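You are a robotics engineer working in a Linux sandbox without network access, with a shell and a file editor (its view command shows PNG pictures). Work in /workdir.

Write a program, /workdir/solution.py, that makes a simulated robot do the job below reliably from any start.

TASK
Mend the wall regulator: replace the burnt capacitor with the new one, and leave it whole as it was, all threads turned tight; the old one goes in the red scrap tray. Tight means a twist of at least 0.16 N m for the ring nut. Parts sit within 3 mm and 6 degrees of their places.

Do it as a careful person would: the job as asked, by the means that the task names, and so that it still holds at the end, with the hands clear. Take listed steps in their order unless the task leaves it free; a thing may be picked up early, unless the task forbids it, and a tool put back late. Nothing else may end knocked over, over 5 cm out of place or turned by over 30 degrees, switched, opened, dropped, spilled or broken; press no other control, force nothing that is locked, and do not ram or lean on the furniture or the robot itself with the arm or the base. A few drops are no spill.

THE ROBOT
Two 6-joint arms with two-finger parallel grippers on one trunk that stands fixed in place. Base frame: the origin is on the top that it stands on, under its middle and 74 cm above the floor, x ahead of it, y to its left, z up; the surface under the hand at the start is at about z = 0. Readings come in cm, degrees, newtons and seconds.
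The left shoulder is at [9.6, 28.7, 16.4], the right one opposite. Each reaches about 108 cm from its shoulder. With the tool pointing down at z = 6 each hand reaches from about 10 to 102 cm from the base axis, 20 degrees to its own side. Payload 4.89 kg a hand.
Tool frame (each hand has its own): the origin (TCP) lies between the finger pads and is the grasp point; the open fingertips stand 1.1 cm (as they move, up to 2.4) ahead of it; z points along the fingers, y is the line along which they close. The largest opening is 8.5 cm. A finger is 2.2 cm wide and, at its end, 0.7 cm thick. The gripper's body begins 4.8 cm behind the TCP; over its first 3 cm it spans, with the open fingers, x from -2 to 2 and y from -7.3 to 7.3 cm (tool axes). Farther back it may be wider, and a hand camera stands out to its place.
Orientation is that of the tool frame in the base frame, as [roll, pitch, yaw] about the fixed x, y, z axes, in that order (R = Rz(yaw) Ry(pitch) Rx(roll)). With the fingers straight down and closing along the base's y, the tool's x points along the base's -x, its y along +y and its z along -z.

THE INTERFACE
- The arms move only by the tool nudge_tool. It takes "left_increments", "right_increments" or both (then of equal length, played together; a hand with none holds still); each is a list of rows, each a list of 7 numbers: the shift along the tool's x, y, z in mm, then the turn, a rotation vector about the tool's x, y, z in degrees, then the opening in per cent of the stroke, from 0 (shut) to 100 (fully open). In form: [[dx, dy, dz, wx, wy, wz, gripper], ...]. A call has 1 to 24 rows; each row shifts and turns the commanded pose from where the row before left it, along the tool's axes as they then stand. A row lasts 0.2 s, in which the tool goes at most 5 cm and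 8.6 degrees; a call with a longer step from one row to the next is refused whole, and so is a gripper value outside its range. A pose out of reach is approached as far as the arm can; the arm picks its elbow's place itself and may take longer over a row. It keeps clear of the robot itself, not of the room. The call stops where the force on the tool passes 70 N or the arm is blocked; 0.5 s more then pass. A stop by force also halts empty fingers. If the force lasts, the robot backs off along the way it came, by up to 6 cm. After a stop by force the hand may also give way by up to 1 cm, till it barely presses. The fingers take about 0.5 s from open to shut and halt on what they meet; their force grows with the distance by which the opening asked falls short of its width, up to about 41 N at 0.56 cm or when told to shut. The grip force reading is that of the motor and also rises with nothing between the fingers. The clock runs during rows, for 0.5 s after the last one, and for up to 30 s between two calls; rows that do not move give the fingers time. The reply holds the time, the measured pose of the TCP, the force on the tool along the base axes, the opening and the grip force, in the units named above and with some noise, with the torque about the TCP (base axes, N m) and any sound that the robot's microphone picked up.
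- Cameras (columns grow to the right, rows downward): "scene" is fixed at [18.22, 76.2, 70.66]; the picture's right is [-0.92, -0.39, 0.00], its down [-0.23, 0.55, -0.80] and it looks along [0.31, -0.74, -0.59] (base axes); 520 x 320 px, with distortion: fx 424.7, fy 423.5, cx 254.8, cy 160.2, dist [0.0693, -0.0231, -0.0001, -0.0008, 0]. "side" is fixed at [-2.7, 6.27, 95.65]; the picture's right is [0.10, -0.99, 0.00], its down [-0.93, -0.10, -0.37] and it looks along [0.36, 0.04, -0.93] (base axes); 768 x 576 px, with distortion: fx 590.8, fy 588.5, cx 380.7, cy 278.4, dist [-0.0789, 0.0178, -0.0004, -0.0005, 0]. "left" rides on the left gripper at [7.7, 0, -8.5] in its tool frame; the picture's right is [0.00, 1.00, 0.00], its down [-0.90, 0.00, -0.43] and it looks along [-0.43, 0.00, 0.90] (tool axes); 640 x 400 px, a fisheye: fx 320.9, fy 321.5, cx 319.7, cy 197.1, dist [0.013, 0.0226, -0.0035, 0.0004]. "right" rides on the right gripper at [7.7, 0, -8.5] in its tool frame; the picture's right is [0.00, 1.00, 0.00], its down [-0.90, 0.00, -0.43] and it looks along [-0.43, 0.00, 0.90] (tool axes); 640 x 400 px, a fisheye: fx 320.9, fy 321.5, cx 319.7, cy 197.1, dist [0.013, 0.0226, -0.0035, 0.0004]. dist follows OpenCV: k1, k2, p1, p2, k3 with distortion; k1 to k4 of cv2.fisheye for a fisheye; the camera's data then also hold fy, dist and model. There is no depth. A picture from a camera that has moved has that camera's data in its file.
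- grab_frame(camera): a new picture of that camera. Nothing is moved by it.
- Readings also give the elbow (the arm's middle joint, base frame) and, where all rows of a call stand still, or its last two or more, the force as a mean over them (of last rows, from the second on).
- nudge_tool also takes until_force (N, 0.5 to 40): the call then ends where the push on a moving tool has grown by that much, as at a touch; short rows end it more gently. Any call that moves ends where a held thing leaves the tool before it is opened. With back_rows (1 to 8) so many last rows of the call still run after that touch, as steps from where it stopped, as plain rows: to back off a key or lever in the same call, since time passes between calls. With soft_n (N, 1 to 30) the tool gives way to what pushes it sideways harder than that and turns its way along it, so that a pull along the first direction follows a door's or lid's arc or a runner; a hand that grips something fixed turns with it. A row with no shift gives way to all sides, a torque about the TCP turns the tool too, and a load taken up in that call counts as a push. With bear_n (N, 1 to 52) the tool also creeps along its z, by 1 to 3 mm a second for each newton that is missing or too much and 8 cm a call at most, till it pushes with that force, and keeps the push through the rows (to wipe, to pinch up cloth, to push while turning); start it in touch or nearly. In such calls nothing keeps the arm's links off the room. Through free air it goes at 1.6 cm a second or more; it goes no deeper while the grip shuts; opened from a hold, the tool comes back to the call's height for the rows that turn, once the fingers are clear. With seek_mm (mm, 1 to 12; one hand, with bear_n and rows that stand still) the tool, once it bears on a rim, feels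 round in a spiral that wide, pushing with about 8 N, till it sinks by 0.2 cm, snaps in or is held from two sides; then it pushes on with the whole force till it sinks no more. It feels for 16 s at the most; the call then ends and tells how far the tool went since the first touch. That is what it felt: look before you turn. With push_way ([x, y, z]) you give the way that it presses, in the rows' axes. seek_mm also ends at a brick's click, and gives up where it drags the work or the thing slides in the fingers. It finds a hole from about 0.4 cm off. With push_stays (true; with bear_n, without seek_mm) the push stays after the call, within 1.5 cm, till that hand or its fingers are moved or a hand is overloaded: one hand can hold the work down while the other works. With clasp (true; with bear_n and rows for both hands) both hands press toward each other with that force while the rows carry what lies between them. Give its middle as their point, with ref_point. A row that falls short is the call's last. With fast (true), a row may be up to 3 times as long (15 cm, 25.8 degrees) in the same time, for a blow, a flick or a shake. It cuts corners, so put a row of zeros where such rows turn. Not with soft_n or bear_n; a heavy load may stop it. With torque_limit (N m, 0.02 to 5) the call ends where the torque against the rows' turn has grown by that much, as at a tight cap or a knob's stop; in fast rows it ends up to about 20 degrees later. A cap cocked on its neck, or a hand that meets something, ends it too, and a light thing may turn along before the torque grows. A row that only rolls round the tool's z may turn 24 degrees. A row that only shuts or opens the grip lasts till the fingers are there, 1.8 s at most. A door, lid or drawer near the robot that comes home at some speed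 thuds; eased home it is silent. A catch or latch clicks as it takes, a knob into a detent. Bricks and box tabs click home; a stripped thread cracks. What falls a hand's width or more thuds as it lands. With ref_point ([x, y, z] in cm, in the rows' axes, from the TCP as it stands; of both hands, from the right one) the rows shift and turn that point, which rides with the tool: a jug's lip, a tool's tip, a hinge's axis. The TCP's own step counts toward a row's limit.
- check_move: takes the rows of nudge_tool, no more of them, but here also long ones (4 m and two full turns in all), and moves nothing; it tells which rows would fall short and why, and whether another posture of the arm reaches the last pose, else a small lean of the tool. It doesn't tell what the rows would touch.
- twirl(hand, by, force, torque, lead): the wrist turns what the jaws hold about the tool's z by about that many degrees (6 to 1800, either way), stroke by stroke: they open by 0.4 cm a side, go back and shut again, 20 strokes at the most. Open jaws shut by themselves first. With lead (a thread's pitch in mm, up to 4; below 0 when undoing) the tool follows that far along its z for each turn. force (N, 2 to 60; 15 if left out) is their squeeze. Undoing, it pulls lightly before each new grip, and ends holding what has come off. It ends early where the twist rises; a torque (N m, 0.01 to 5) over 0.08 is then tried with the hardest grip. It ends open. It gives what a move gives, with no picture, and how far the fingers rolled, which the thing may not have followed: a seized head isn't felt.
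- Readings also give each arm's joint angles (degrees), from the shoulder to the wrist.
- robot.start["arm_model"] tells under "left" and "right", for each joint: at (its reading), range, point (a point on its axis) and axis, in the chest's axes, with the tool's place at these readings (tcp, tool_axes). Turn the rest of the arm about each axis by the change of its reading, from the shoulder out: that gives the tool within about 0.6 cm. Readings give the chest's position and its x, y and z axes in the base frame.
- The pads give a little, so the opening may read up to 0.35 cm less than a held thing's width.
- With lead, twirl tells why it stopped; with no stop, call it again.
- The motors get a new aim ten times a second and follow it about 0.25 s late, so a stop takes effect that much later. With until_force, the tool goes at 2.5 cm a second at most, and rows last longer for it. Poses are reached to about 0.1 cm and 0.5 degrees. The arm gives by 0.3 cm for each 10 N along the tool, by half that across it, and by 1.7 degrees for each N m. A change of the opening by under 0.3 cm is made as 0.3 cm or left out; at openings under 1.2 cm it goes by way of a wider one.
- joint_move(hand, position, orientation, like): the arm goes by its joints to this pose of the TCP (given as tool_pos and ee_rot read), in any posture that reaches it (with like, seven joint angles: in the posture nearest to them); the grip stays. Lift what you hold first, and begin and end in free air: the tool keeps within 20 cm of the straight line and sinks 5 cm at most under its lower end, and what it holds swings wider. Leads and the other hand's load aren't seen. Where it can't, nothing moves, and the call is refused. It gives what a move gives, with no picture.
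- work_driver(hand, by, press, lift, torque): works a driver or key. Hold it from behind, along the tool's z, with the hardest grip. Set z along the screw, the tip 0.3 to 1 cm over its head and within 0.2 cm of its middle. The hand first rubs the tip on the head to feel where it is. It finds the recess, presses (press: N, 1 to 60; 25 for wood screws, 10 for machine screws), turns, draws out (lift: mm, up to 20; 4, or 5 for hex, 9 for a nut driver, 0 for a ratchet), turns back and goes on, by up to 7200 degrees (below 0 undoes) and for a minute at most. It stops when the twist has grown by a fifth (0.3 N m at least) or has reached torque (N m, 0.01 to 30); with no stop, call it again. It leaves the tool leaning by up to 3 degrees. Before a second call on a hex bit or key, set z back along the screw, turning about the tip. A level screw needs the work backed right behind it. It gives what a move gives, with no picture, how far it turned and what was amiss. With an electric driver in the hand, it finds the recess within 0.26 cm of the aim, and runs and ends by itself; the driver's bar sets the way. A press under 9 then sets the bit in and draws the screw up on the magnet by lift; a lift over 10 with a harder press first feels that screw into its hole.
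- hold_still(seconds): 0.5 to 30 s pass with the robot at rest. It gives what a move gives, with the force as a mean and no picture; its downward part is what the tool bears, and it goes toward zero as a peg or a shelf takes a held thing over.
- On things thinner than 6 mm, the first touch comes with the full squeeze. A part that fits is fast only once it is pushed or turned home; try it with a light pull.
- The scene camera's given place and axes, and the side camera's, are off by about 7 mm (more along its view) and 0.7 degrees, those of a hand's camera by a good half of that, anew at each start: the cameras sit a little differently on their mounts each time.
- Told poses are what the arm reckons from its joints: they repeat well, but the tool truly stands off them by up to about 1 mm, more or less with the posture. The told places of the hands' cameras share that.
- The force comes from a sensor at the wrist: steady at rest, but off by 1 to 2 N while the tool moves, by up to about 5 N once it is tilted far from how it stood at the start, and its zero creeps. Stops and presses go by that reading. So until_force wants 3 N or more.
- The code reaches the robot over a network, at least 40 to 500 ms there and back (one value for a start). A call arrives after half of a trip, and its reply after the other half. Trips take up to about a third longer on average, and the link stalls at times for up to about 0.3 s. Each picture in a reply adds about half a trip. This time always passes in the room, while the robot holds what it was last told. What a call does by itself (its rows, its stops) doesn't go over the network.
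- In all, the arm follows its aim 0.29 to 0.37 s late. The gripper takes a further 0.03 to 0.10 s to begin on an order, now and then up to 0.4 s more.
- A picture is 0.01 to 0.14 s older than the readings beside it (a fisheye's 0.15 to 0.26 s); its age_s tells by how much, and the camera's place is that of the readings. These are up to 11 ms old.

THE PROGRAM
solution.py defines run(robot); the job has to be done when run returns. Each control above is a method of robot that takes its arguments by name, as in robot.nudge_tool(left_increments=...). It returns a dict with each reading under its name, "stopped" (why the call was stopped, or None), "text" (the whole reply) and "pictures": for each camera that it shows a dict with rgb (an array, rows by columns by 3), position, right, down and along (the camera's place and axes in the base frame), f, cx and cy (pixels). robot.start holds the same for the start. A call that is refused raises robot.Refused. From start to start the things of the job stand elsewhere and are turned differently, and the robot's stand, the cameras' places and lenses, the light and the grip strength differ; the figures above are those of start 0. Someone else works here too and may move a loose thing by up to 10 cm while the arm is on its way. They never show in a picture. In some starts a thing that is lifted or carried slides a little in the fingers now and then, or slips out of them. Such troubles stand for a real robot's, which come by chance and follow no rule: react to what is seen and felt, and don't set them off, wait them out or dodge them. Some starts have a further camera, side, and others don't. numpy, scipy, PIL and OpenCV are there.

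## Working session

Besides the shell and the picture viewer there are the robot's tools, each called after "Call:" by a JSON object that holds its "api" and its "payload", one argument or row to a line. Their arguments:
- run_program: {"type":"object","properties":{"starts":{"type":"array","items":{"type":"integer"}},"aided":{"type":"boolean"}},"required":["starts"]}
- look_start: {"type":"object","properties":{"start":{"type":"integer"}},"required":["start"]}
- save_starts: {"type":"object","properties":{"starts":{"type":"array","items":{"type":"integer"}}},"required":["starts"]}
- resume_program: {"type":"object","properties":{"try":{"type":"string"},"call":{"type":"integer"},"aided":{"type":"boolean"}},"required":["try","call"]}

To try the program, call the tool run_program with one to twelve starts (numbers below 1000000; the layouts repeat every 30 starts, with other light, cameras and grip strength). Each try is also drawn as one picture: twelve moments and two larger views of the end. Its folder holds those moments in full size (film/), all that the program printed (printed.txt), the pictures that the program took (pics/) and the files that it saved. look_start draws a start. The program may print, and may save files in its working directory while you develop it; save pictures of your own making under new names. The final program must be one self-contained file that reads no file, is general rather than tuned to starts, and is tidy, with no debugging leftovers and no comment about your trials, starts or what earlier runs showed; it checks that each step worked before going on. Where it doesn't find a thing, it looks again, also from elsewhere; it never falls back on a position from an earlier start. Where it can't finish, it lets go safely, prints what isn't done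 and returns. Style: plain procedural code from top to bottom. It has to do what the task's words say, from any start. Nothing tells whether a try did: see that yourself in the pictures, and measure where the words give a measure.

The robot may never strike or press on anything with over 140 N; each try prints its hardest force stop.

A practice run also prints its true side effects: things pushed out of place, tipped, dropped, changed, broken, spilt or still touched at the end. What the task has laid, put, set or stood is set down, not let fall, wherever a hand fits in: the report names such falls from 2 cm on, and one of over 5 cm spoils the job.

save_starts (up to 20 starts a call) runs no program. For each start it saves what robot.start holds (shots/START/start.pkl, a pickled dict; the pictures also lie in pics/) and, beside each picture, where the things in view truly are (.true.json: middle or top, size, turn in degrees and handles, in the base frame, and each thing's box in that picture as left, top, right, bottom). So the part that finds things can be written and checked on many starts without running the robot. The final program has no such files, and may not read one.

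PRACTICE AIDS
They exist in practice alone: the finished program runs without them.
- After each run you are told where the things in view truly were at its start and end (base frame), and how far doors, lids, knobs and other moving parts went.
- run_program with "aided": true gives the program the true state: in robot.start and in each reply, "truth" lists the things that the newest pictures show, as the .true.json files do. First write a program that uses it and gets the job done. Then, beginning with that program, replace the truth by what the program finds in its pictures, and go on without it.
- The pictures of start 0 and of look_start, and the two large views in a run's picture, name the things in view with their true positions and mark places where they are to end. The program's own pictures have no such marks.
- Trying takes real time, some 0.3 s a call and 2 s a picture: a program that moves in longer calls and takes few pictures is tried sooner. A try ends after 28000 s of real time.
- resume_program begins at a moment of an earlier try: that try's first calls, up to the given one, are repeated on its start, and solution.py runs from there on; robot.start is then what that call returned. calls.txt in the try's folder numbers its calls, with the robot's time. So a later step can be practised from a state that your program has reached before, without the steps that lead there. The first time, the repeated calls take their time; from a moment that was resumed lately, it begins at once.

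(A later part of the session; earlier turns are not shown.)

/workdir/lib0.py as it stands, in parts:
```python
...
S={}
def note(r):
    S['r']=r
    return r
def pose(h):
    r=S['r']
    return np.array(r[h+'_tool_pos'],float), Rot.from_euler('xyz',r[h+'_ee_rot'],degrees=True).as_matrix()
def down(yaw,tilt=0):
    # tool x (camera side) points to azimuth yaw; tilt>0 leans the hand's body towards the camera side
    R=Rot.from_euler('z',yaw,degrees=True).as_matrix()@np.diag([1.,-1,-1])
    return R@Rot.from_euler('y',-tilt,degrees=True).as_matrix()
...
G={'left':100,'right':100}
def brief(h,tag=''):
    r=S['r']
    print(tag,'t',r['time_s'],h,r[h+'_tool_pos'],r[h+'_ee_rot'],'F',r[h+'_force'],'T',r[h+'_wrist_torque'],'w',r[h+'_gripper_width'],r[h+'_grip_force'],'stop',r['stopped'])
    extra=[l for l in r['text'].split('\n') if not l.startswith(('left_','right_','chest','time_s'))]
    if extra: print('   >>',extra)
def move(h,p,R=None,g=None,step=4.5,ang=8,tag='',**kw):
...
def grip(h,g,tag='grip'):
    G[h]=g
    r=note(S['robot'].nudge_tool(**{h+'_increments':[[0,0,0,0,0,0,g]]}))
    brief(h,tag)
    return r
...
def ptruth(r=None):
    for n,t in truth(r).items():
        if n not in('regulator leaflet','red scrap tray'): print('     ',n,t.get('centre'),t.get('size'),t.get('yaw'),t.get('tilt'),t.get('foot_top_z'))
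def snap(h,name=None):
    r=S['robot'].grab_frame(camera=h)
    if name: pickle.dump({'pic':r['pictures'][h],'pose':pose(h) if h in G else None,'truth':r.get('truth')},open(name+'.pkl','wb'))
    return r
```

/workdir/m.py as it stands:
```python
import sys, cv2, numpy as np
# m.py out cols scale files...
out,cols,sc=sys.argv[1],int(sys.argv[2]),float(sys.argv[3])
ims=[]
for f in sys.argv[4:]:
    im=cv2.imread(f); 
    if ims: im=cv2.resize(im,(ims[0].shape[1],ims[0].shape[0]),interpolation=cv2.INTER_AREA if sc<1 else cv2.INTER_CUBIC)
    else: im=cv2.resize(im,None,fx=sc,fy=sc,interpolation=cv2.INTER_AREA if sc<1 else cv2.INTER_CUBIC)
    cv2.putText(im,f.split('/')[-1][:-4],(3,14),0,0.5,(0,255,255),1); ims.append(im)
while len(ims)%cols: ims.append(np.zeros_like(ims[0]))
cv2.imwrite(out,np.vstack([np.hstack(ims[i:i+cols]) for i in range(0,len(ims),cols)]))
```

Call:
{"api": "run_program", "payload": {
  "starts": [0],
  "aided": true
}}

```text
start 0: the program ran to its end; ended at 20 s after 19 calls; force stops 0; side effects: none; picture: runs/004_start0/film.png
truly, at the start (base frame, cm): regulator base middle [27.1, 13.0, 2.8], turned -134.0 degrees; new capacitor middle [30.3, -0.6, 1.1], turned -117.0 degrees; regulator cover middle [27.1, 13.0, 1.9], turned -134.0 degrees; ring nut middle [25.5, 11.4, 3.9], turned -134.0 degrees; speed knob middle [25.5, 11.4, 5.4], turned -134.0 degrees; red scrap tray top [26.0, -12.0, 0.4], turned -90.0 degrees; regulator leaflet middle [53.6, 6.1, 13.3], turned -98.0 degrees; scrap tray middle [26.0, -12.0, 1.3], turned -90.0 degrees
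truly, at the end (base frame, cm): regulator base middle [27.1, 13.0, 2.8], turned -134.0 degrees; new capacitor middle [30.3, -0.6, 1.1], turned -117.0 degrees; regulator cover middle [27.1, 13.0, 1.9], turned -134.0 degrees; ring nut middle [25.5, 11.4, 3.9], turned -134.0 degrees; speed knob middle [25.5, 11.4, 5.4], turned -134.0 degrees; red scrap tray top [26.0, -12.0, 0.4], turned -90.0 degrees; scrap tray middle [26.0, -12.0, 1.3], turned -90.0 degrees; regulator leaflet middle [53.6, 6.1, 13.3], turned -98.0 degrees
z of: [160.0, -180.0]"]
 t 12.3 right [25.57, 11.3, 7.92] [179.7, 0.3, -133.9] F [0.7, 0.0, -1.6] T [-0.04, 0.12, 0.0] w 3.0 41.0 stop None
   >> ["right joints allow a turn about the tool's z of: [160.0, -180.0]"]
 t 13.5 right [25.51, 11.38, 8.28] [180.0, 0.7, -133.9] F [0.0, -0.2, -1.8] T [-0.02, 0.03, -0.01] w 3.0 40.8 stop None
   >> ["right joints allow a turn about the tool's z of: [160.0, -180.0]"]
      regulator base [27.1, 13.0, 4.0] [11.1, 5.9, 5.6] -134.0 0 [1.2, 6.9]
      new capacitor [30.3, -0.6, 1.1] [1.6, 3.0, 2.2] -117.0 0 [0.0, 2.2]
      regulator cover [27.1, 13.0, 3.2] [11.1, 5.9, 3.1] -134.0 0 [1.6, 4.8]
      ring nut [25.6, 11.4, 5.2] [2.6, 2.6, 0.9] -134.0 0 [4.7, 5.6]
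      speed knob [25.6, 11.4, 6.6] [3.0, 3.0, 1.6] -134.0 0 [5.8, 7.4]
      scrap tray [26.0, -12.0, 1.3] [11.0, 9.0, 2.5] -90.0 0 [0.0, 2.5]
 t 15.0 right [25.52, 11.37, 9.02] [179.7, 0.2, -133.9] F [0.0, -0.2, -2.4] T [0.0, 0.02, 0.0] w 3.0 40.2 stop None
   >> ["right joints allow a turn about the tool's z of: [160.0, -180.0]"]
      regulator base [27.1, 13.0, 4.8] [11.1, 5.9, 5.6] -134.0 0 [1.9, 7.6]
      new capacitor [30.3, -0.6, 1.1] [1.6, 3.0, 2.2] -117.0 0 [0.0, 2.2]
      regulator cover [27.1, 13.0, 3.9] [11.1, 5.9, 3.1] -134.0 0 [2.3, 5.5]
      ring nut [25.6, 11.4, 5.9] [2.6, 2.6, 0.9] -134.0 0 [5.5, 6.4]
      speed knob [25.6, 11.4, 7.3] [3.0, 3.0, 1.6] -134.0 0 [6.6, 8.1]
      scrap tray [26.0, -12.0, 1.3] [11.0, 9.0, 2.5] -90.0 0 [0.0, 2.5]
 t 17.3 right [25.5, 11.35, 7.05] [179.9, 0.6, -133.9] F [0.6, 0.0, -1.3] T [-0.03, 0.1, 0.02] w 3.0 41.0 stop None
   >> ["right joints allow a turn about the tool's z of: [160.0, -180.0]"]
grip t 18.5 right [25.5, 11.35, 7.05] [179.9, 0.6, -133.9] F [-0.1, -0.3, 0.9] T [0.03, -0.02, 0.02] w 4.68 0.0 stop None
   >> ["right joints allow a turn about the tool's z of: [160.0, -180.0]"]
 t 19.7 right [25.54, 11.35, 12.02] [179.7, 0.1, -133.9] F [0.2, -0.3, 0.4] T [0.05, 0.03, -0.01] w 4.68 0.1 stop None
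   >> ["right joints allow a turn about the tool's z of: [160.0, -180.0]"]
      regulator base [27.1, 13.0, 2.8] [11.1, 5.9, 5.6] -134.0 0 [0.0, 5.6]
      new capacitor [30.3, -0.6, 1.1] [1.6, 3.0, 2.2] -117.0 0 [0.0, 2.2]
      regulator cover [27.1, 13.0, 1.9] [11.1, 5.9, 3.1] -134.0 0 [0.4, 3.5]
      ring nut [25.5, 11.4, 3.9] [2.6, 2.6, 0.9] -134.0 0 [3.5, 4.4]
      speed knob [25.5, 11.4, 5.4] [3.0, 3.0, 1.6] -134.0 0 [4.6, 6.2]
      scrap tray [26.0, -12.0, 1.3] [11.0, 9.0, 2.5] -90.0 0 [0.0, 2.5]
```

```bash
cd /workdir; python3 - <<'E'
s=open('lib0.py').read()
s=s.replace("if not l.startswith(('left_','right_','chest','time_s'))]","if not l.startswith(('left_','right_','chest','time_s','left joints allow','right joints allow'))]")
s=s.replace("if n not in('regulator leaflet','red scrap tray'): print('     ',n,t.get('centre'),t.get('size'),t.get('yaw'),t.get('tilt'),t.get('foot_top_z'))",
"if n not in('regulator leaflet','red scrap tray','scrap tray') and S.get('seen',{}).get(n)!=str(t): print('     ',n,t.get('centre'),t.get('size'),t.get('yaw'),t.get('tilt'),t.get('foot_top_z')); S.setdefault('seen',{})[n]=str(t)")
s+='''
def reg(c,yaw,u,v,z):
    a=np.radians(yaw)
    return np.array([c[0]+u*np.cos(a)-v*np.sin(a),c[1]+u*np.sin(a)+v*np.cos(a),z])
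def rest(h,tag='rest'):
    note(S['robot'].hold_still(seconds=0.5)); brief(h,tag)
'''
open('lib0.py','w').write(s)
E
cat > exp.py <<'E'
def run(robot):
    S['robot']=robot; note(robot.start)
    c=[25.5,8.5]; y=-93
    move('right',pose('right')[0]*[1,1,0]+[0,0,36],down(180))
    move('left',pose('left')[0]*[1,1,0]+[0,0,36],down(180))
    move('right',[28,-15,30],down(-93))
    move('left',reg(c,y,-12,0,25),down(87,30))
    move('left',reg(c,y,-3.2,0,8),down(87,30))
    move('left',reg(c,y,-3.2,0,2.6),down(87,30),step=2)
    rest('left')
    grip('left',0); rest('left')
    ptruth(snap('left'))
    move('right',reg(c,y,2.2,0,14),down(y),g=55)
    move('right',reg(c,y,2.2,0,7.0),down(y),step=2)
    rest('right')
    snap('right'); snap('left')
    grip('right',0); rest('right')
    snap('right'); snap('left'); snap('side')
    p,R=pose('right')
    for i in range(10):
        note(robot.nudge_tool(right_increments=[[0,0,-2,0,0,0,0]])); brief('right'); brief('left','   ')
    ptruth(snap('right')); snap('left')
    move('right',reg(c,y,2.2,0,12),down(y),step=2)
    ptruth(snap('right')); snap('left')
E
cat lib0.py exp.py > solution.py
```

```text
(no output)
```

Call:
{"api": "run_program", "payload": {
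  "starts": [27],
  "aided": true
}}

```text
start 27: the program ran to its end; ended at 42 s after 35 calls; force stops 0; side effects: wr base is still touched; wr cover is still touched; wr knob is still touched; picture: runs/005_start27/film.png
truly, at the start (base frame, cm): regulator base middle [25.5, 8.5, 2.8], turned -93.0 degrees; new capacitor middle [33.3, -5.6, 1.1], turned 100.0 degrees; regulator cover middle [25.5, 8.5, 1.9], turned -93.0 degrees; ring nut middle [25.3, 6.3, 3.9], turned -93.0 degrees; speed knob middle [25.3, 6.3, 5.4], turned -93.0 degrees; red scrap tray top [13.1, -3.8, 0.4], turned 81.0 degrees; regulator leaflet middle [54.0, 5.9, 13.3], turned -91.0 degrees
truly, at the end (base frame, cm): regulator base middle [25.5, 8.6, 3.2], turned -93.0 degrees; new capacitor middle [33.3, -5.6, 1.1], turned 100.0 degrees; regulator cover middle [25.5, 8.5, 2.3], turned -93.0 degrees; ring nut middle [25.4, 6.5, 4.5], turned -93.0 degrees; speed knob middle [25.4, 6.1, 10.9], turned -92.0 degrees; red scrap tray top [13.1, -3.8, 0.4], turned 81.0 degrees; scrap tray middle [13.1, -3.8, 1.3], turned 81.0 degrees; regulator leaflet middle [54.0, 5.9, 13.3], turned -91.0 degrees
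25.7, 11.64, 2.82] [179.6, 30.8, 86.8] F [0.0, 1.1, 7.7] T [-0.48, 0.02, 0.02] w 5.88 48.5 stop None
 t 32.3 right [25.41, 6.36, 7.48] [-179.7, 0.1, -93.1] F [0.3, 0.3, -12.2] T [-0.04, -0.05, -0.01] w 3.0 48.6 stop None
    t 32.3 left [25.71, 11.62, 2.93] [179.6, 31.1, 86.7] F [0.1, 0.6, 10.1] T [-0.6, 0.07, -0.02] w 5.88 48.7 stop None
 t 33.5 right [25.42, 6.34, 7.57] [-179.6, 0.1, -93.1] F [0.6, 0.7, -14.8] T [-0.05, -0.05, -0.02] w 3.0 48.4 stop None
    t 33.5 left [25.73, 11.6, 2.99] [179.5, 31.4, 86.7] F [-0.3, 0.4, 12.8] T [-0.73, 0.08, -0.03] w 5.88 49.4 stop None
 t 34.6 right [25.41, 6.33, 7.72] [-179.6, 0.2, -93.1] F [0.8, 1.2, -18.1] T [-0.04, -0.06, -0.02] w 3.0 48.3 stop None
    t 34.6 left [25.72, 11.59, 3.1] [179.5, 31.7, 86.7] F [-0.5, -0.4, 16.3] T [-0.82, 0.08, -0.04] w 5.88 49.0 stop None
 t 35.7 right [25.42, 6.33, 7.82] [-179.6, 0.2, -93.1] F [1.3, 1.4, -20.2] T [0.02, -0.02, -0.01] w 3.0 48.9 stop None
    t 35.7 left [25.73, 11.58, 3.15] [179.5, 31.9, 86.6] F [-0.7, -0.8, 18.2] T [-0.91, 0.07, -0.04] w 5.88 48.6 stop None
 t 36.9 right [25.42, 6.38, 7.99] [-179.6, 0.3, -93.1] F [0.8, 2.7, -21.1] T [0.03, -0.09, -0.02] w 3.0 48.7 stop None
    t 36.9 left [25.75, 11.54, 3.2] [179.5, 32.0, 86.6] F [-0.6, -2.0, 19.7] T [-0.93, 0.09, -0.06] w 5.88 49.0 stop None
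 t 38.0 right [25.41, 6.44, 8.16] [-179.6, 0.4, -93.1] F [0.8, 4.1, -22.3] T [0.09, -0.11, -0.01] w 3.0 48.7 stop None
    t 38.0 left [25.75, 11.51, 3.23] [179.4, 32.0, 86.6] F [-0.9, -3.6, 21.1] T [-0.92, 0.08, -0.07] w 5.88 48.5 stop None
 t 39.1 right [25.44, 6.5, 8.36] [-179.6, 0.5, -93.1] F [1.0, 6.0, -24.3] T [0.09, -0.13, -0.01] w 3.0 48.4 stop None
    t 39.1 left [25.75, 11.46, 3.3] [179.4, 32.1, 86.5] F [-1.1, -5.1, 23.0] T [-0.96, 0.07, -0.07] w 5.88 48.5 stop None
      regulator base [25.6, 8.3, 3.8] [11.1, 5.9, 5.6] -93.0 6 [0.4, 7.2]
      regulator cover [25.6, 8.2, 3.0] [11.1, 5.9, 3.1] -93.0 6 [0.8, 5.1]
      ring nut [25.5, 6.3, 5.2] [2.6, 2.6, 0.9] -93.0 6 [4.6, 5.8]
      speed knob [25.4, 6.4, 6.6] [3.0, 3.0, 1.6] -93.0 6 [5.7, 7.6]
 t 41.5 right [25.39, 6.18, 12.74] [179.9, 0.1, -92.6] F [0.0, -0.5, -1.0] T [0.06, 0.0, -0.02] w 3.0 49.0 stop None
   >> ['heard: pop']
      regulator base [25.5, 8.6, 3.2] [11.1, 5.9, 5.6] -93.0 4 [0.0, 6.4]
      regulator cover [25.5, 8.5, 2.3] [11.1, 5.9, 3.1] -93.0 4 [0.4, 4.3]
      ring nut [25.4, 6.5, 4.5] [2.6, 2.6, 0.9] -93.0 4 [3.9, 5.0]
      speed knob [25.4, 6.1, 11.0] [3.0, 3.0, 1.6] -92.0 7 [10.0, 11.9]
```

```bash
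cd /workdir; cut -c1-170 runs/005_start27/printed.txt | head -34; ls runs/005_start27/pics/*.png | tail -12; cd runs/005_start27/pics; python3 /workdir/m.py /workdir/v/a.png 3 0.8 $(ls *.png | tail -9)
```

```text
 t 1.3 right [55.11, -10.61, 35.98] [180.0, 0.1, -179.9] F [-0.4, 0.2, -0.4] T [-0.04, -0.05, -0.02] w 8.52 0.2 stop None
 t 2.4 left [51.62, 37.11, 36.03] [-179.9, 0.1, 179.9] F [-0.1, -0.2, -0.6] T [0.02, -0.01, -0.01] w 8.52 0.1 stop None
 t 5.5 right [27.97, -15.01, 29.92] [-180.0, -0.1, -92.9] F [0.2, -0.1, 0.0] T [0.04, 0.03, 0.0] w 8.52 0.0 stop None
 t 9.0 left [26.14, 20.45, 24.94] [179.9, 29.7, 87.0] F [1.1, 0.7, 0.8] T [-0.06, 0.1, -0.08] w 8.52 0.0 stop None
 t 10.9 left [25.65, 11.69, 8.04] [-179.7, 30.0, 87.3] F [0.6, 0.8, 1.3] T [-0.03, 0.03, -0.03] w 8.52 0.0 stop None
 t 12.5 left [25.67, 11.67, 2.57] [179.7, 30.2, 86.8] F [0.2, 1.4, 0.6] T [-0.15, -0.01, 0.0] w 8.52 0.1 stop None
rest t 13.8 left [25.67, 11.67, 2.59] [179.7, 30.2, 86.8] F [0.3, 1.9, 0.6] T [-0.2, 0.0, -0.01] w 8.52 0.2 stop None
grip t 15.7 left [25.7, 11.69, 2.63] [179.6, 30.2, 86.8] F [0.4, 2.4, 1.3] T [-0.18, 0.05, -0.04] w 5.88 48.6 stop None
rest t 16.9 left [25.7, 11.69, 2.64] [179.7, 30.2, 86.8] F [0.4, 0.7, 0.7] T [-0.2, -0.04, -0.03] w 5.88 48.5 stop None
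      regulator base [25.5, 8.5, 2.8] [11.1, 5.9, 5.6] -93.0 0 [0.0, 5.6]
      new capacitor [33.3, -5.6, 1.1] [1.6, 3.0, 2.2] 100.0 0 [0.0, 2.2]
      regulator cover [25.5, 8.5, 1.9] [11.1, 5.9, 3.1] -93.0 0 [0.4, 3.5]
      ring nut [25.4, 6.3, 3.9] [2.6, 2.6, 0.9] -93.0 0 [3.5, 4.4]
      speed knob [25.4, 6.3, 5.4] [3.0, 3.0, 1.6] -93.0 0 [4.6, 6.2]
 t 19.5 right [25.4, 6.29, 13.96] [179.9, -0.3, -93.1] F [-0.4, -1.0, -0.1] T [0.15, -0.06, 0.0] w 4.72 0.1 stop None
 t 21.2 right [25.46, 6.37, 7.06] [-179.6, 0.3, -93.1] F [0.1, 0.2, 0.3] T [-0.02, 0.02, -0.01] w 4.72 0.1 stop None
rest t 22.4 right [25.45, 6.36, 7.07] [-179.6, 0.3, -93.1] F [0.0, 0.1, 0.1] T [-0.02, 0.0, 0.0] w 4.72 0.2 stop None
grip t 25.2 right [25.42, 6.37, 7.09] [-179.7, 0.3, -93.1] F [-0.9, -0.1, 0.4] T [0.01, -0.04, 0.0] w 3.0 48.9 stop None
rest t 26.5 right [25.42, 6.37, 7.09] [-179.7, 0.3, -93.1] F [-0.7, -0.3, 0.2] T [0.01, -0.02, 0.0] w 3.0 48.6 stop None
 t 28.9 right [25.44, 6.36, 7.14] [-179.8, 0.3, -93.1] F [-1.0, 0.5, -3.4] T [0.03, 0.04, 0.02] w 3.0 48.8 stop None
    t 28.9 left [25.73, 11.67, 2.67] [179.7, 30.4, 86.9] F [1.4, 0.1, 2.6] T [-0.12, 0.06, 0.02] w 5.88 48.8 stop None
 t 30.1 right [25.4, 6.37, 7.24] [-179.7, 0.2, -93.1] F [-0.1, 0.6, -6.4] T [-0.06, 0.02, 0.0] w 3.0 48.5 stop None
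    t 30.1 left [25.69, 11.69, 2.75] [179.7, 30.5, 86.8] F [0.6, 0.4, 5.2] T [-0.27, 0.04, 0.0] w 5.88 48.4 stop None
 t 31.2 right [25.41, 6.35, 7.34] [-179.7, 0.1, -93.1] F [0.1, 0.6, -9.4] T [-0.09, -0.01, -0.01] w 3.0 48.9 stop None
    t 31.2 left [25.7, 11.64, 2.82] [179.6, 30.8, 86.8] F [0.0, 1.1, 7.7] T [-0.48, 0.02, 0.02] w 5.88 48.5 stop None
 t 32.3 right [25.41, 6.36, 7.48] [-179.7, 0.1, -93.1] F [0.3, 0.3, -12.2] T [-0.04, -0.05, -0.01] w 3.0 48.6 stop None
    t 32.3 left [25.71, 11.62, 2.93] [179.6, 31.1, 86.7] F [0.1, 0.6, 10.1] T [-0.6, 0.07, -0.02] w 5.88 48.7 stop None
 t 33.5 right [25.42, 6.34, 7.57] [-179.6, 0.1, -93.1] F [0.6, 0.7, -14.8] T [-0.05, -0.05, -0.02] w 3.0 48.4 stop None
    t 33.5 left [25.73, 11.6, 2.99] [179.5, 31.4, 86.7] F [-0.3, 0.4, 12.8] T [-0.73, 0.08, -0.03] w 5.88 49.4 stop None
 t 34.6 right [25.41, 6.33, 7.72] [-179.6, 0.2, -93.1] F [0.8, 1.2, -18.1] T [-0.04, -0.06, -0.02] w 3.0 48.3 stop None
    t 34.6 left [25.72, 11.59, 3.1] [179.5, 31.7, 86.7] F [-0.5, -0.4, 16.3] T [-0.82, 0.08, -0.04] w 5.88 49.0 stop None
 t 35.7 right [25.42, 6.33, 7.82] [-179.6, 0.2, -93.1] F [1.3, 1.4, -20.2] T [0.02, -0.02, -0.01] w 3.0 48.9 stop None
    t 35.7 left [25.73, 11.58, 3.15] [179.5, 31.9, 86.6] F [-0.7, -0.8, 18.2] T [-0.91, 0.07, -0.04] w 5.88 48.6 stop None
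 t 36.9 right [25.42, 6.38, 7.99] [-179.6, 0.3, -93.1] F [0.8, 2.7, -21.1] T [0.03, -0.09, -0.02] w 3.0 48.7 stop None
runs/005_start27/pics/000_scene.png
runs/005_start27/pics/000_side.png
runs/005_start27/pics/013_left.png
runs/005_start27/pics/018_right.png
runs/005_start27/pics/019_left.png
runs/005_start27/pics/022_right.png
runs/005_start27/pics/023_left.png
runs/005_start27/pics/024_side.png
runs/005_start27/pics/038_right.png
runs/005_start27/pics/039_left.png
runs/005_start27/pics/041_right.png
runs/005_start27/pics/042_left.png
```

View /workdir/v/a.png

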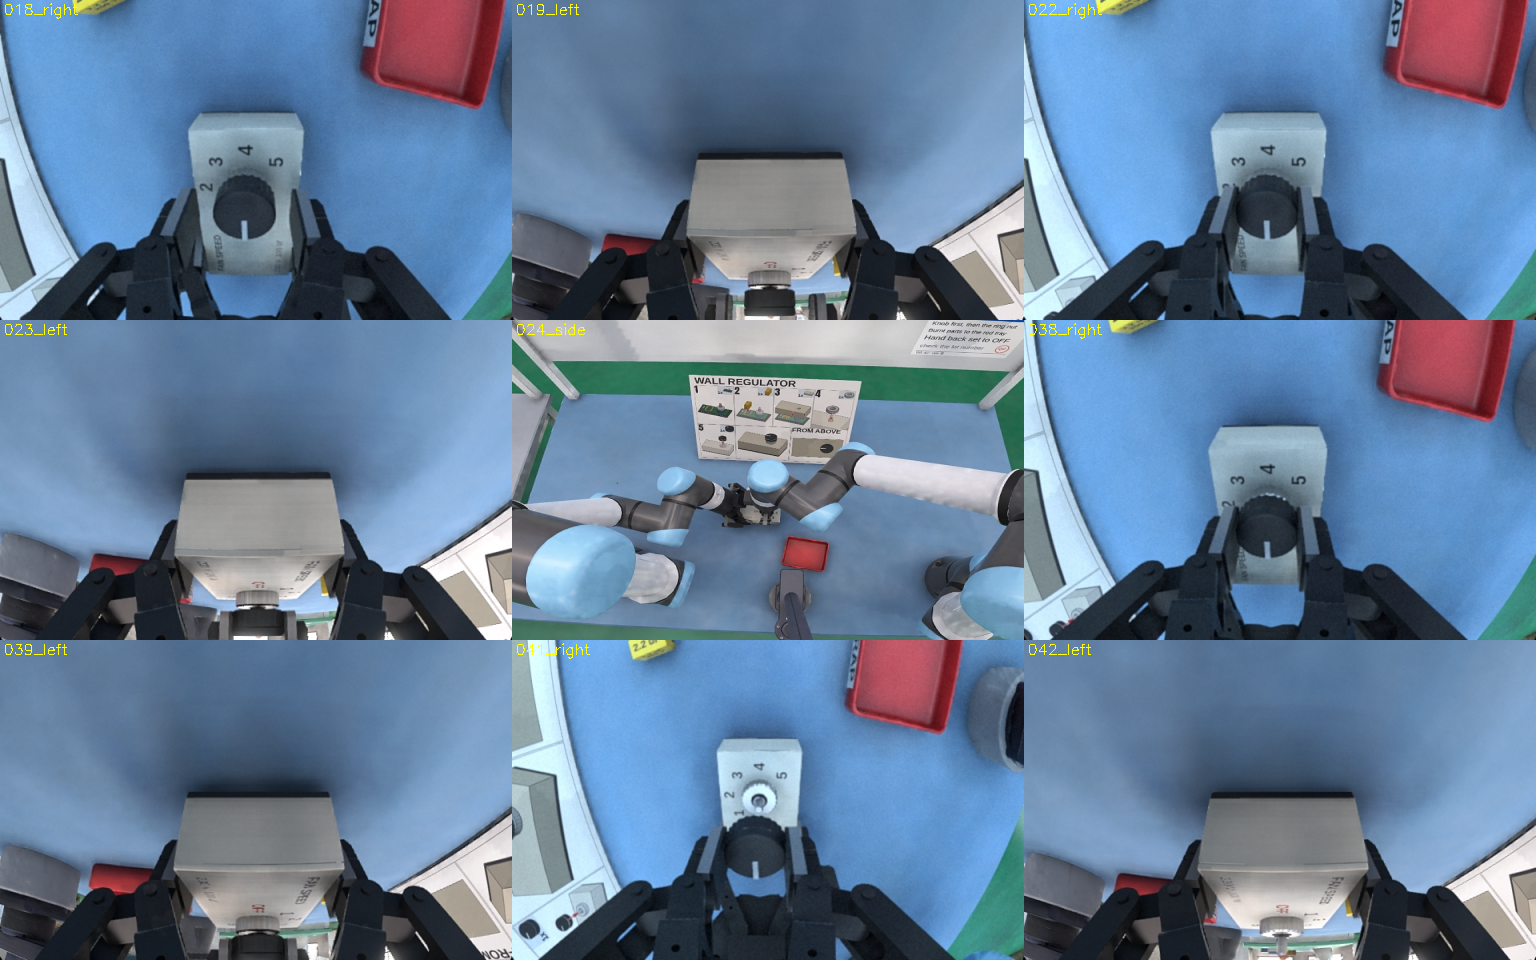

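```bash
cd /workdir; cat >> lib0.py <<'E'
def chk(h,p,R):
    p0,R0=pose(h)
    rv=np.degrees(Rot.from_matrix(R0.T@R).as_rotvec())
    r=S['robot'].check_move(**{h+'_increments':[[*map(float,R0.T@(np.array(p)-p0)*10),*map(float,rv),G[h]]]})
    return r['text']
E
cat > exp.py <<'E'
def run(robot):
    S['robot']=robot; note(robot.start)
    c=[25.45,8.5]; y=-93
    move('right',pose('right')[0]*[1,1,0]+[0,0,36],down(180))
    move('left',pose('left')[0]*[1,1,0]+[0,0,36],down(180))
    move('right',[28,-15,30],down(-93))
    move('left',reg(c,y,-12,0,25),down(87,38))
    move('left',reg(c,y,1.2,0,10),down(87,38))
    move('left',reg(c,y,1.2,0,2.6),down(87,38),step=2)
    rest('left')
    grip('left',0); rest('left')
    ptruth(snap('left'))
    move('right',reg(c,y,8,0,17),down(y,20),g=50)
    for t in (0,5,10,15,20,25,30): print(t,chk('right',reg(c,y,2.2,0,7.0),down(y,t)))
    t=np.radians(20)
    tip=reg(c,y,2.2,0,5.4)
    R=down(y,20)
    move('right',tip-R[:,2]*5,R,step=2)
    move('right',tip-R[:,2]*1.2,R,step=1,until_force=6)
    rest('right')
    snap('right'); snap('left')
    grip('right',0); rest('right')
    snap('right'); snap('left'); snap('side')
    p,R=pose('right')
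    for i in range(12):
        r=note(robot.nudge_tool(right_increments=[[*(R.T@[0,0,2]),0,0,0,0]])); brief('right'); brief('left','   ')
        if 'pop' in r['text']: break
    ptruth(snap('right')); snap('left')
    move('right',p+[0,0,4],R,step=2)
    ptruth(snap('right')); snap('left')
E
cat lib0.py exp.py > solution.py
```

```text
(no output)
```

Call:
{"api": "run_program", "payload": {
  "starts": [27],
  "aided": true
}}

```text
start 27: the program ran to its end; ended at 45 s after 41 calls; force stops 0; side effects: wr cover is still touched; wr knob is still touched; picture: runs/006_start27/film.png
truly, at the start (base frame, cm): regulator base middle [25.5, 8.5, 2.8], turned -93.0 degrees; new capacitor middle [33.3, -5.6, 1.1], turned 100.0 degrees; regulator cover middle [25.5, 8.5, 1.9], turned -93.0 degrees; ring nut middle [25.3, 6.3, 3.9], turned -93.0 degrees; speed knob middle [25.3, 6.3, 5.4], turned -93.0 degrees; red scrap tray top [13.1, -3.8, 0.4], turned 81.0 degrees; regulator leaflet middle [54.0, 5.9, 13.3], turned -91.0 degrees
truly, at the end (base frame, cm): regulator base middle [25.5, 8.5, 2.8], turned -93.0 degrees; new capacitor middle [33.3, -5.6, 1.1], turned 100.0 degrees; regulator cover middle [25.5, 8.5, 2.0], turned -93.0 degrees; ring nut middle [25.4, 6.3, 4.0], turned -93.0 degrees; speed knob middle [25.4, 6.3, 9.4], turned -93.0 degrees; red scrap tray top [13.1, -3.8, 0.4], turned 81.0 degrees; scrap tray middle [13.1, -3.8, 1.3], turned 81.0 degrees; regulator leaflet middle [54.0, 5.9, 13.3], turned -91.0 degrees
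79.9, 20.3, -92.8] F [0.3, 1.6, 0.5] T [-0.11, -0.08, -0.02] w 3.0 48.7 stop None
rest t 31.2 right [25.32, 5.87, 6.59] [-179.9, 20.3, -92.8] F [0.6, 0.4, 0.7] T [-0.12, 0.0, 0.01] w 3.0 48.4 stop None
 t 33.6 right [25.33, 5.86, 6.59] [-179.9, 20.2, -92.8] F [0.5, 0.5, -3.6] T [-0.04, -0.02, -0.01] w 3.0 48.2 stop None
    t 33.6 left [25.39, 7.32, 2.66] [-180.0, 38.1, 86.9] F [-0.1, 1.4, 3.0] T [-0.2, 0.0, -0.08] w 5.88 48.5 stop None
 t 34.7 right [25.34, 5.88, 6.68] [-179.8, 20.2, -92.8] F [0.6, 0.1, -6.6] T [-0.11, -0.04, -0.01] w 3.0 47.9 stop None
    t 34.7 left [25.42, 7.32, 2.74] [179.9, 38.2, 86.9] F [-0.6, 1.8, 5.8] T [-0.24, -0.04, -0.04] w 5.88 48.5 stop None
 t 35.8 right [25.32, 5.89, 6.81] [-179.8, 20.1, -92.8] F [1.8, -0.6, -10.5] T [-0.09, -0.04, -0.01] w 3.0 48.6 stop None
    t 35.8 left [25.4, 7.3, 2.86] [179.8, 38.3, 86.8] F [-1.6, 2.2, 10.0] T [-0.19, -0.05, -0.04] w 5.88 48.5 stop None
 t 36.9 right [25.32, 5.93, 6.9] [-179.8, 20.0, -92.8] F [1.3, -1.8, -13.5] T [-0.09, -0.1, -0.03] w 3.0 48.6 stop None
    t 36.9 left [25.42, 7.35, 2.95] [179.7, 38.4, 86.7] F [-1.1, 3.3, 13.2] T [-0.23, 0.01, -0.07] w 5.88 48.9 stop None
 t 38.0 right [25.32, 5.93, 7.0] [-179.7, 19.9, -92.8] F [2.7, -1.7, -16.2] T [-0.2, -0.14, -0.05] w 3.0 48.2 stop None
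    t 38.0 left [25.41, 7.34, 3.04] [179.7, 38.5, 86.7] F [-2.7, 3.8, 16.0] T [-0.3, -0.02, -0.08] w 5.88 48.9 stop None
 t 39.2 right [25.34, 5.92, 7.09] [-179.7, 19.9, -92.8] F [2.2, -1.4, -18.9] T [-0.19, -0.13, -0.04] w 3.0 48.5 stop None
    t 39.2 left [25.45, 7.36, 3.15] [179.7, 38.6, 86.7] F [-2.2, 3.4, 18.6] T [-0.32, 0.0, -0.06] w 5.88 48.8 stop None
 t 40.5 right [25.32, 5.89, 7.15] [-179.7, 19.8, -92.8] F [2.7, -0.6, -22.1] T [-0.21, -0.17, -0.05] w 3.0 48.2 stop None
    t 40.5 left [25.41, 7.31, 3.21] [179.7, 38.7, 86.6] F [-3.0, 2.4, 21.8] T [-0.33, -0.02, -0.06] w 5.88 48.5 stop None
 t 41.7 right [25.25, 5.91, 8.21] [-179.8, 20.4, -92.7] F [-0.4, 0.4, 0.0] T [-0.05, -0.06, -0.01] w 3.0 48.7 stop None
   >> ['heard: pop']
    t 41.7 left [25.42, 7.29, 2.63] [-179.9, 38.0, 87.0] F [2.0, -0.5, 1.6] T [-0.27, 0.1, -0.19] w 5.88 48.5 stop None
   >> ['heard: pop']
      speed knob [25.3, 6.3, 7.0] [3.0, 3.0, 1.6] -93.0 0 [6.2, 7.8]
 t 43.8 right [25.31, 5.89, 10.55] [-179.8, 20.3, -92.7] F [-0.6, 0.7, 0.1] T [-0.1, -0.06, -0.04] w 3.0 48.5 stop None
      ring nut [25.4, 6.3, 3.9] [2.6, 2.6, 0.9] -93.0 0 [3.5, 4.4]
      speed knob [25.4, 6.3, 9.4] [3.0, 3.0, 1.6] -93.0 0 [8.6, 10.1]
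```

```bash
cd /workdir; cut -c1-250 runs/006_start27/printed.txt | sed -n '5,26p' | grep -v '^      '; tail -3 runs/006_start27/calls.txt; cd runs/006_start27/pics; python3 /workdir/m.py /workdir/v/a.png 2 1 $(ls *.png | tail -7| head -1) $(ls *.png | tail -5| head -1)  $(ls *.png | tail -2)
```

```text
 t 11.0 left [25.36, 7.33, 9.99] [-179.9, 37.8, 87.0] F [0.9, 1.3, 1.4] T [-0.06, 0.05, -0.05] w 8.52 0.0 stop None
 t 12.8 left [25.41, 7.3, 2.59] [-179.9, 37.9, 87.0] F [0.7, 1.7, 1.5] T [-0.1, 0.03, -0.04] w 8.52 0.1 stop None
rest t 14.0 left [25.4, 7.3, 2.6] [-179.9, 38.0, 87.0] F [0.6, 1.6, 1.4] T [-0.1, 0.03, -0.04] w 8.52 0.1 stop None
grip t 15.9 left [25.41, 7.31, 2.63] [-179.9, 38.0, 87.0] F [1.3, 0.1, 2.8] T [-0.14, -0.06, -0.08] w 5.88 48.6 stop None
rest t 17.2 left [25.41, 7.32, 2.64] [-180.0, 38.0, 86.9] F [0.8, 1.3, 1.3] T [-0.05, 0.02, -0.06] w 5.88 48.8 stop None
 t 19.6 right [25.04, 0.46, 16.96] [179.9, 19.6, -93.1] F [-0.5, -0.7, 0.1] T [0.1, -0.07, -0.01] w 4.28 0.0 stop None
0 every row is in reach
5 every row is in reach
10 every row is in reach
15 every row is in reach
20 every row is in reach
25 every row is in reach
30 every row is in reach
 t 23.4 right [25.36, 4.71, 10.15] [180.0, 20.2, -93.1] F [-0.4, -0.2, 0.9] T [-0.02, -0.06, 0.01] w 4.28 0.1 stop None
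 t 25.8 right [25.29, 5.9, 6.56] [-180.0, 20.3, -93.1] F [-0.2, 0.2, 0.8] T [-0.06, -0.02, 0.02] w 4.28 0.1 stop None
rest t 27.1 right [25.29, 5.89, 6.56] [-180.0, 20.3, -93.1] F [-0.2, 0.3, 1.0] T [-0.08, -0.02, 0.01] w 4.28 0.1 stop None
grip t 29.9 right [25.32, 5.87, 6.59] [-179.9, 20.3, -92.8] F [0.3, 1.6, 0.5] T [-0.11, -0.08, -0.02] w 3.0 48.7 stop None
39 43.8 s nudge_tool
40 44.2 s grab_frame
41 44.6 s grab_frame
```

View /workdir/v/a.png

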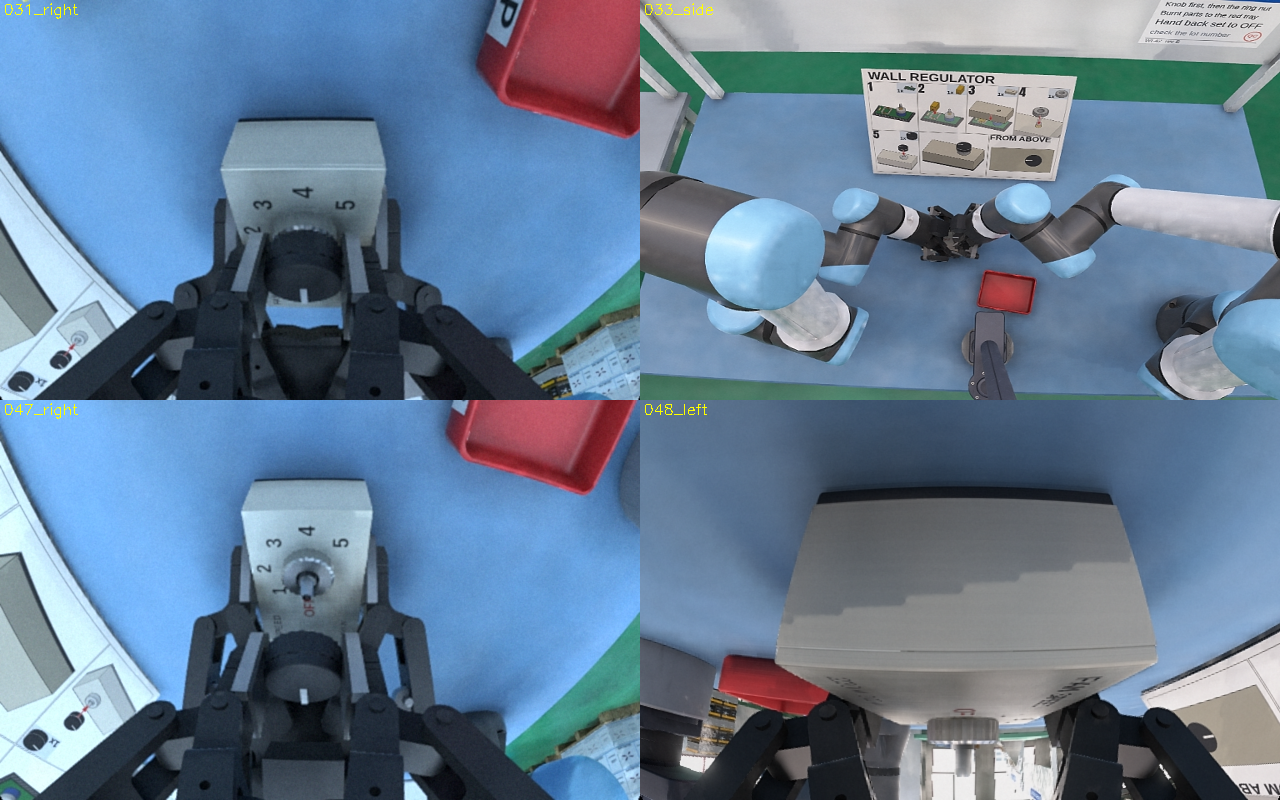

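```bash
cd /workdir; cat > exp.py <<'E'
def run(robot):
    S['robot']=robot; note(robot.start)
    G['left']=0; G['right']=0
    c=[25.5,8.5]; y=-93
    R=down(y,20)
    move('right',[25,-7,9],R)
    move('right',[25,-7,3.2],R)
    move('right',[25,-7,1.5],R,step=0.3,until_force=4)
    grip('right',55)
    move('right',[25,-7,10],down(y))
    ptruth(snap('right'))
    grip('left',85)
    move('left',reg(c,y,-3.4,0,2.6),down(87,35),step=2)
    grip('left',0)
    move('right',reg(c,y,2.2,0,12),down(y),g=45)
    snap('right')
    move('right',reg(c,y,2.2,0,6.1),down(y),step=1,until_force=5)
    rest('right'); snap('right');snap('left')
    for i in range(4):
        r=note(robot.twirl(hand='right',by=-360,force=20,lead=-1)); brief('right'); brief('left','  ')
        ptruth(snap('right'));snap('left')
        if 'off' in r['text']: break
E
cat lib0.py exp.py > solution.py
```

```text
(no output)
```

Call:
{"api": "resume_program", "payload": {
  "try": "runs/006_start27",
  "call": 41,
  "aided": true
}}

```text
start 27: the program ran to its end; ended at 110 s after 27 calls; force stops 0; side effects: wr cover is still touched; picture: runs/007_start27/film.png
truly, at the start (base frame, cm): regulator base middle [25.5, 8.5, 2.8], turned -93.0 degrees; new capacitor middle [33.3, -5.6, 1.1], turned 100.0 degrees; regulator cover middle [25.5, 8.5, 1.9], turned -93.0 degrees; ring nut middle [25.3, 6.3, 3.9], turned -93.0 degrees; speed knob middle [25.3, 6.3, 5.4], turned -93.0 degrees; red scrap tray top [13.1, -3.8, 0.4], turned 81.0 degrees; regulator leaflet middle [54.0, 5.9, 13.3], turned -91.0 degrees
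truly, at the end (base frame, cm): regulator base middle [25.5, 8.4, 2.8], turned -93.0 degrees; new capacitor middle [33.3, -5.6, 1.1], turned 100.0 degrees; regulator cover middle [25.5, 8.5, 2.0], turned -93.0 degrees; ring nut middle [25.4, 6.2, 4.0], turned -93.0 degrees; speed knob middle [25.1, -7.2, 0.8], turned -105.0 degrees; red scrap tray top [13.1, -3.8, 0.4], turned 81.0 degrees; scrap tray middle [13.1, -3.8, 1.3], turned 81.0 degrees; regulator leaflet middle [54.0, 5.9, 13.3], turned -91.0 degrees
d): the force on the tool changed by as much as was asked (hand on the other arm); the commanded pose now lies on the row's line, as far along as the tool got
   >> ["stopped in row 6 (right hand): the force on the tool changed by as much as was asked (hand on the other arm); the commanded pose now lies on the row's line, as far along as the tool got"]
rest t 63.8 right [25.42, 6.33, 6.94] [180.0, 0.0, -93.3] F [-0.1, -0.2, 0.1] T [0.01, -0.01, 0.01] w 3.84 0.0 stop None
 t 99.1 right [27.22, 6.56, 7.75] [-180.0, 2.9, -18.3] F [0.2, -0.1, 0.3] T [0.01, 0.02, 0.0] w 0.0 39.8 stop the grip shut on nothing
   >> ['fingers rolled: -65.0', 'strokes: 3', 'stopped: the grip shut on nothing']
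   t 99.1 left [25.49, 8.57, 2.65] [179.9, 37.4, 86.8] F [0.1, 0.6, 0.4] T [-0.12, -0.06, 0.0] w 5.88 48.6 stop the grip shut on nothing
   >> ['fingers rolled: -65.0', 'strokes: 3', 'stopped: the grip shut on nothing']
      regulator base [25.5, 8.4, 2.8] [11.1, 5.9, 5.6] -93.0 0 [0.0, 5.6]
      ring nut [25.4, 6.2, 4.0] [2.6, 2.6, 0.9] -93.0 0 [3.5, 4.4]
 t 102.3 right [27.23, 6.56, 7.75] [-180.0, 2.9, -18.3] F [0.2, -0.3, 0.4] T [0.05, 0.02, 0.0] w 0.0 39.4 stop the jaws are shut, and hold nothing
   >> ['fingers rolled: 0.0', 'strokes: 0', 'stopped: the jaws are shut, and hold nothing']
   t 102.3 left [25.49, 8.57, 2.65] [179.9, 37.4, 86.8] F [0.2, 0.7, 0.7] T [-0.11, -0.07, -0.01] w 5.88 48.8 stop the jaws are shut, and hold nothing
   >> ['fingers rolled: 0.0', 'strokes: 0', 'stopped: the jaws are shut, and hold nothing']
 t 105.5 right [27.23, 6.56, 7.75] [-180.0, 2.9, -18.3] F [0.2, 0.0, 0.2] T [0.01, 0.02, 0.01] w 0.0 39.4 stop the jaws are shut, and hold nothing
   >> ['fingers rolled: 0.0', 'strokes: 0', 'stopped: the jaws are shut, and hold nothing']
   t 105.5 left [25.49, 8.57, 2.65] [179.9, 37.4, 86.8] F [0.1, 1.1, 0.8] T [-0.14, -0.07, 0.01] w 5.88 48.5 stop the jaws are shut, and hold nothing
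   >> ['fingers rolled: 0.0', 'strokes: 0', 'stopped: the jaws are shut, and hold nothing']
 t 108.8 right [27.23, 6.56, 7.75] [-180.0, 2.9, -18.3] F [-0.1, -0.2, 0.4] T [0.04, -0.02, 0.0] w 0.0 39.5 stop the jaws are shut, and hold nothing
   >> ['fingers rolled: 0.0', 'strokes: 0', 'stopped: the jaws are shut, and hold nothing']
   t 108.8 left [25.49, 8.57, 2.65] [179.9, 37.4, 86.8] F [0.3, 0.8, 0.5] T [-0.14, -0.07, 0.0] w 5.88 48.8 stop the jaws are shut, and hold nothing
   >> ['fingers rolled: 0.0', 'strokes: 0', 'stopped: the jaws are shut, and hold nothing']
```

```bash
cd /workdir; cut -c1-250 runs/007_start27/printed.txt | head -22;  cd runs/007_start27/pics; ls *.png; python3 /workdir/m.py /workdir/v/a.png 3 0.8 $(ls *.png | tail -12| head -6)
```

```text
 t 46.2 right [24.95, -7.04, 9.02] [-179.8, 19.9, -93.2] F [-0.8, 0.6, 0.3] T [-0.1, -0.1, -0.01] w 3.0 48.2 stop None
 t 47.5 right [24.95, -6.97, 3.26] [179.6, 19.8, -92.8] F [-0.8, 0.0, 0.5] T [-0.01, -0.09, -0.01] w 2.95 47.1 stop None
 t 49.2 right [25.0, -6.98, 2.59] [-179.9, 19.7, -93.2] F [-0.8, 0.2, 1.1] T [-0.09, -0.1, -0.03] w 2.95 46.9 stop stopped in row 4 (right hand): the force on the tool changed by as much as was asked; the commanded pose now lies on the row's line, as
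   >> ["stopped in row 4 (right hand): the force on the tool changed by as much as was asked; the commanded pose now lies on the row's line, as far along as the tool got"]
grip t 50.5 right [24.99, -6.98, 2.59] [-179.9, 19.7, -93.2] F [-0.8, 0.2, 0.8] T [-0.06, -0.11, -0.02] w 4.72 0.1 stop None
 t 52.1 right [25.05, -7.05, 10.05] [-180.0, 0.5, -92.8] F [0.3, -0.6, -0.6] T [0.06, 0.03, -0.02] w 4.72 0.0 stop None
      regulator base [25.5, 8.5, 2.8] [11.1, 5.9, 5.6] -93.0 0 [0.0, 5.6]
      new capacitor [33.3, -5.6, 1.1] [1.6, 3.0, 2.2] 100.0 0 [0.0, 2.2]
      regulator cover [25.5, 8.5, 2.0] [11.1, 5.9, 3.1] -93.0 0 [0.4, 3.5]
      ring nut [25.4, 6.3, 4.0] [2.6, 2.6, 0.9] -93.0 0 [3.5, 4.4]
      speed knob [25.1, -7.2, 0.8] [3.0, 3.0, 1.6] -105.0 0 [0.0, 1.6]
grip t 53.8 left [25.42, 7.33, 2.63] [-179.9, 38.0, 87.0] F [0.5, 1.8, 1.4] T [-0.11, 0.0, -0.04] w 7.28 0.1 stop None
 t 55.1 left [25.48, 8.57, 2.63] [-180.0, 37.2, 86.9] F [0.8, 1.5, 0.9] T [-0.12, 0.04, -0.06] w 7.28 0.0 stop None
   >> ["left hand out of reach, approached as far as the arm can: row 2 (row 2: the arm would meet the robot's body; short by 1.5 cm and 1.0 degrees)"]
grip t 57.1 left [25.49, 8.57, 2.66] [-180.0, 37.2, 86.9] F [0.9, 1.1, 1.3] T [-0.08, 0.03, -0.07] w 5.88 48.8 stop None
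 t 58.8 right [25.39, 6.39, 11.91] [180.0, -0.2, -92.8] F [0.4, -0.4, -0.3] T [0.05, 0.05, -0.01] w 3.84 0.0 stop None
 t 62.5 right [25.42, 6.32, 6.93] [180.0, 0.0, -93.3] F [-0.1, -0.3, 0.2] T [0.02, -0.02, 0.0] w 3.84 0.0 stop stopped in row 6 (right hand): the force on the tool changed by as much as was asked (hand on the other arm); the commanded pose now lies o
   >> ["stopped in row 6 (right hand): the force on the tool changed by as much as was asked (hand on the other arm); the commanded pose now lies on the row's line, as far along as the tool got"]
rest t 63.8 right [25.42, 6.33, 6.94] [180.0, 0.0, -93.3] F [-0.1, -0.2, 0.1] T [0.01, -0.01, 0.01] w 3.84 0.0 stop None
 t 99.1 right [27.22, 6.56, 7.75] [-180.0, 2.9, -18.3] F [0.2, -0.1, 0.3] T [0.01, 0.02, 0.0] w 0.0 39.8 stop the grip shut on nothing
   >> ['fingers rolled: -65.0', 'strokes: 3', 'stopped: the grip shut on nothing']
   t 99.1 left [25.49, 8.57, 2.65] [179.9, 37.4, 86.8] F [0.1, 0.6, 0.4] T [-0.12, -0.06, 0.0] w 5.88 48.6 stop the grip shut on nothing
049_left.png
056_right.png
063_right.png
066_right.png
068_left.png
071_right.png
072_left.png
074_right.png
075_left.png
078_right.png
079_left.png
081_right.png
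082_left.png
```

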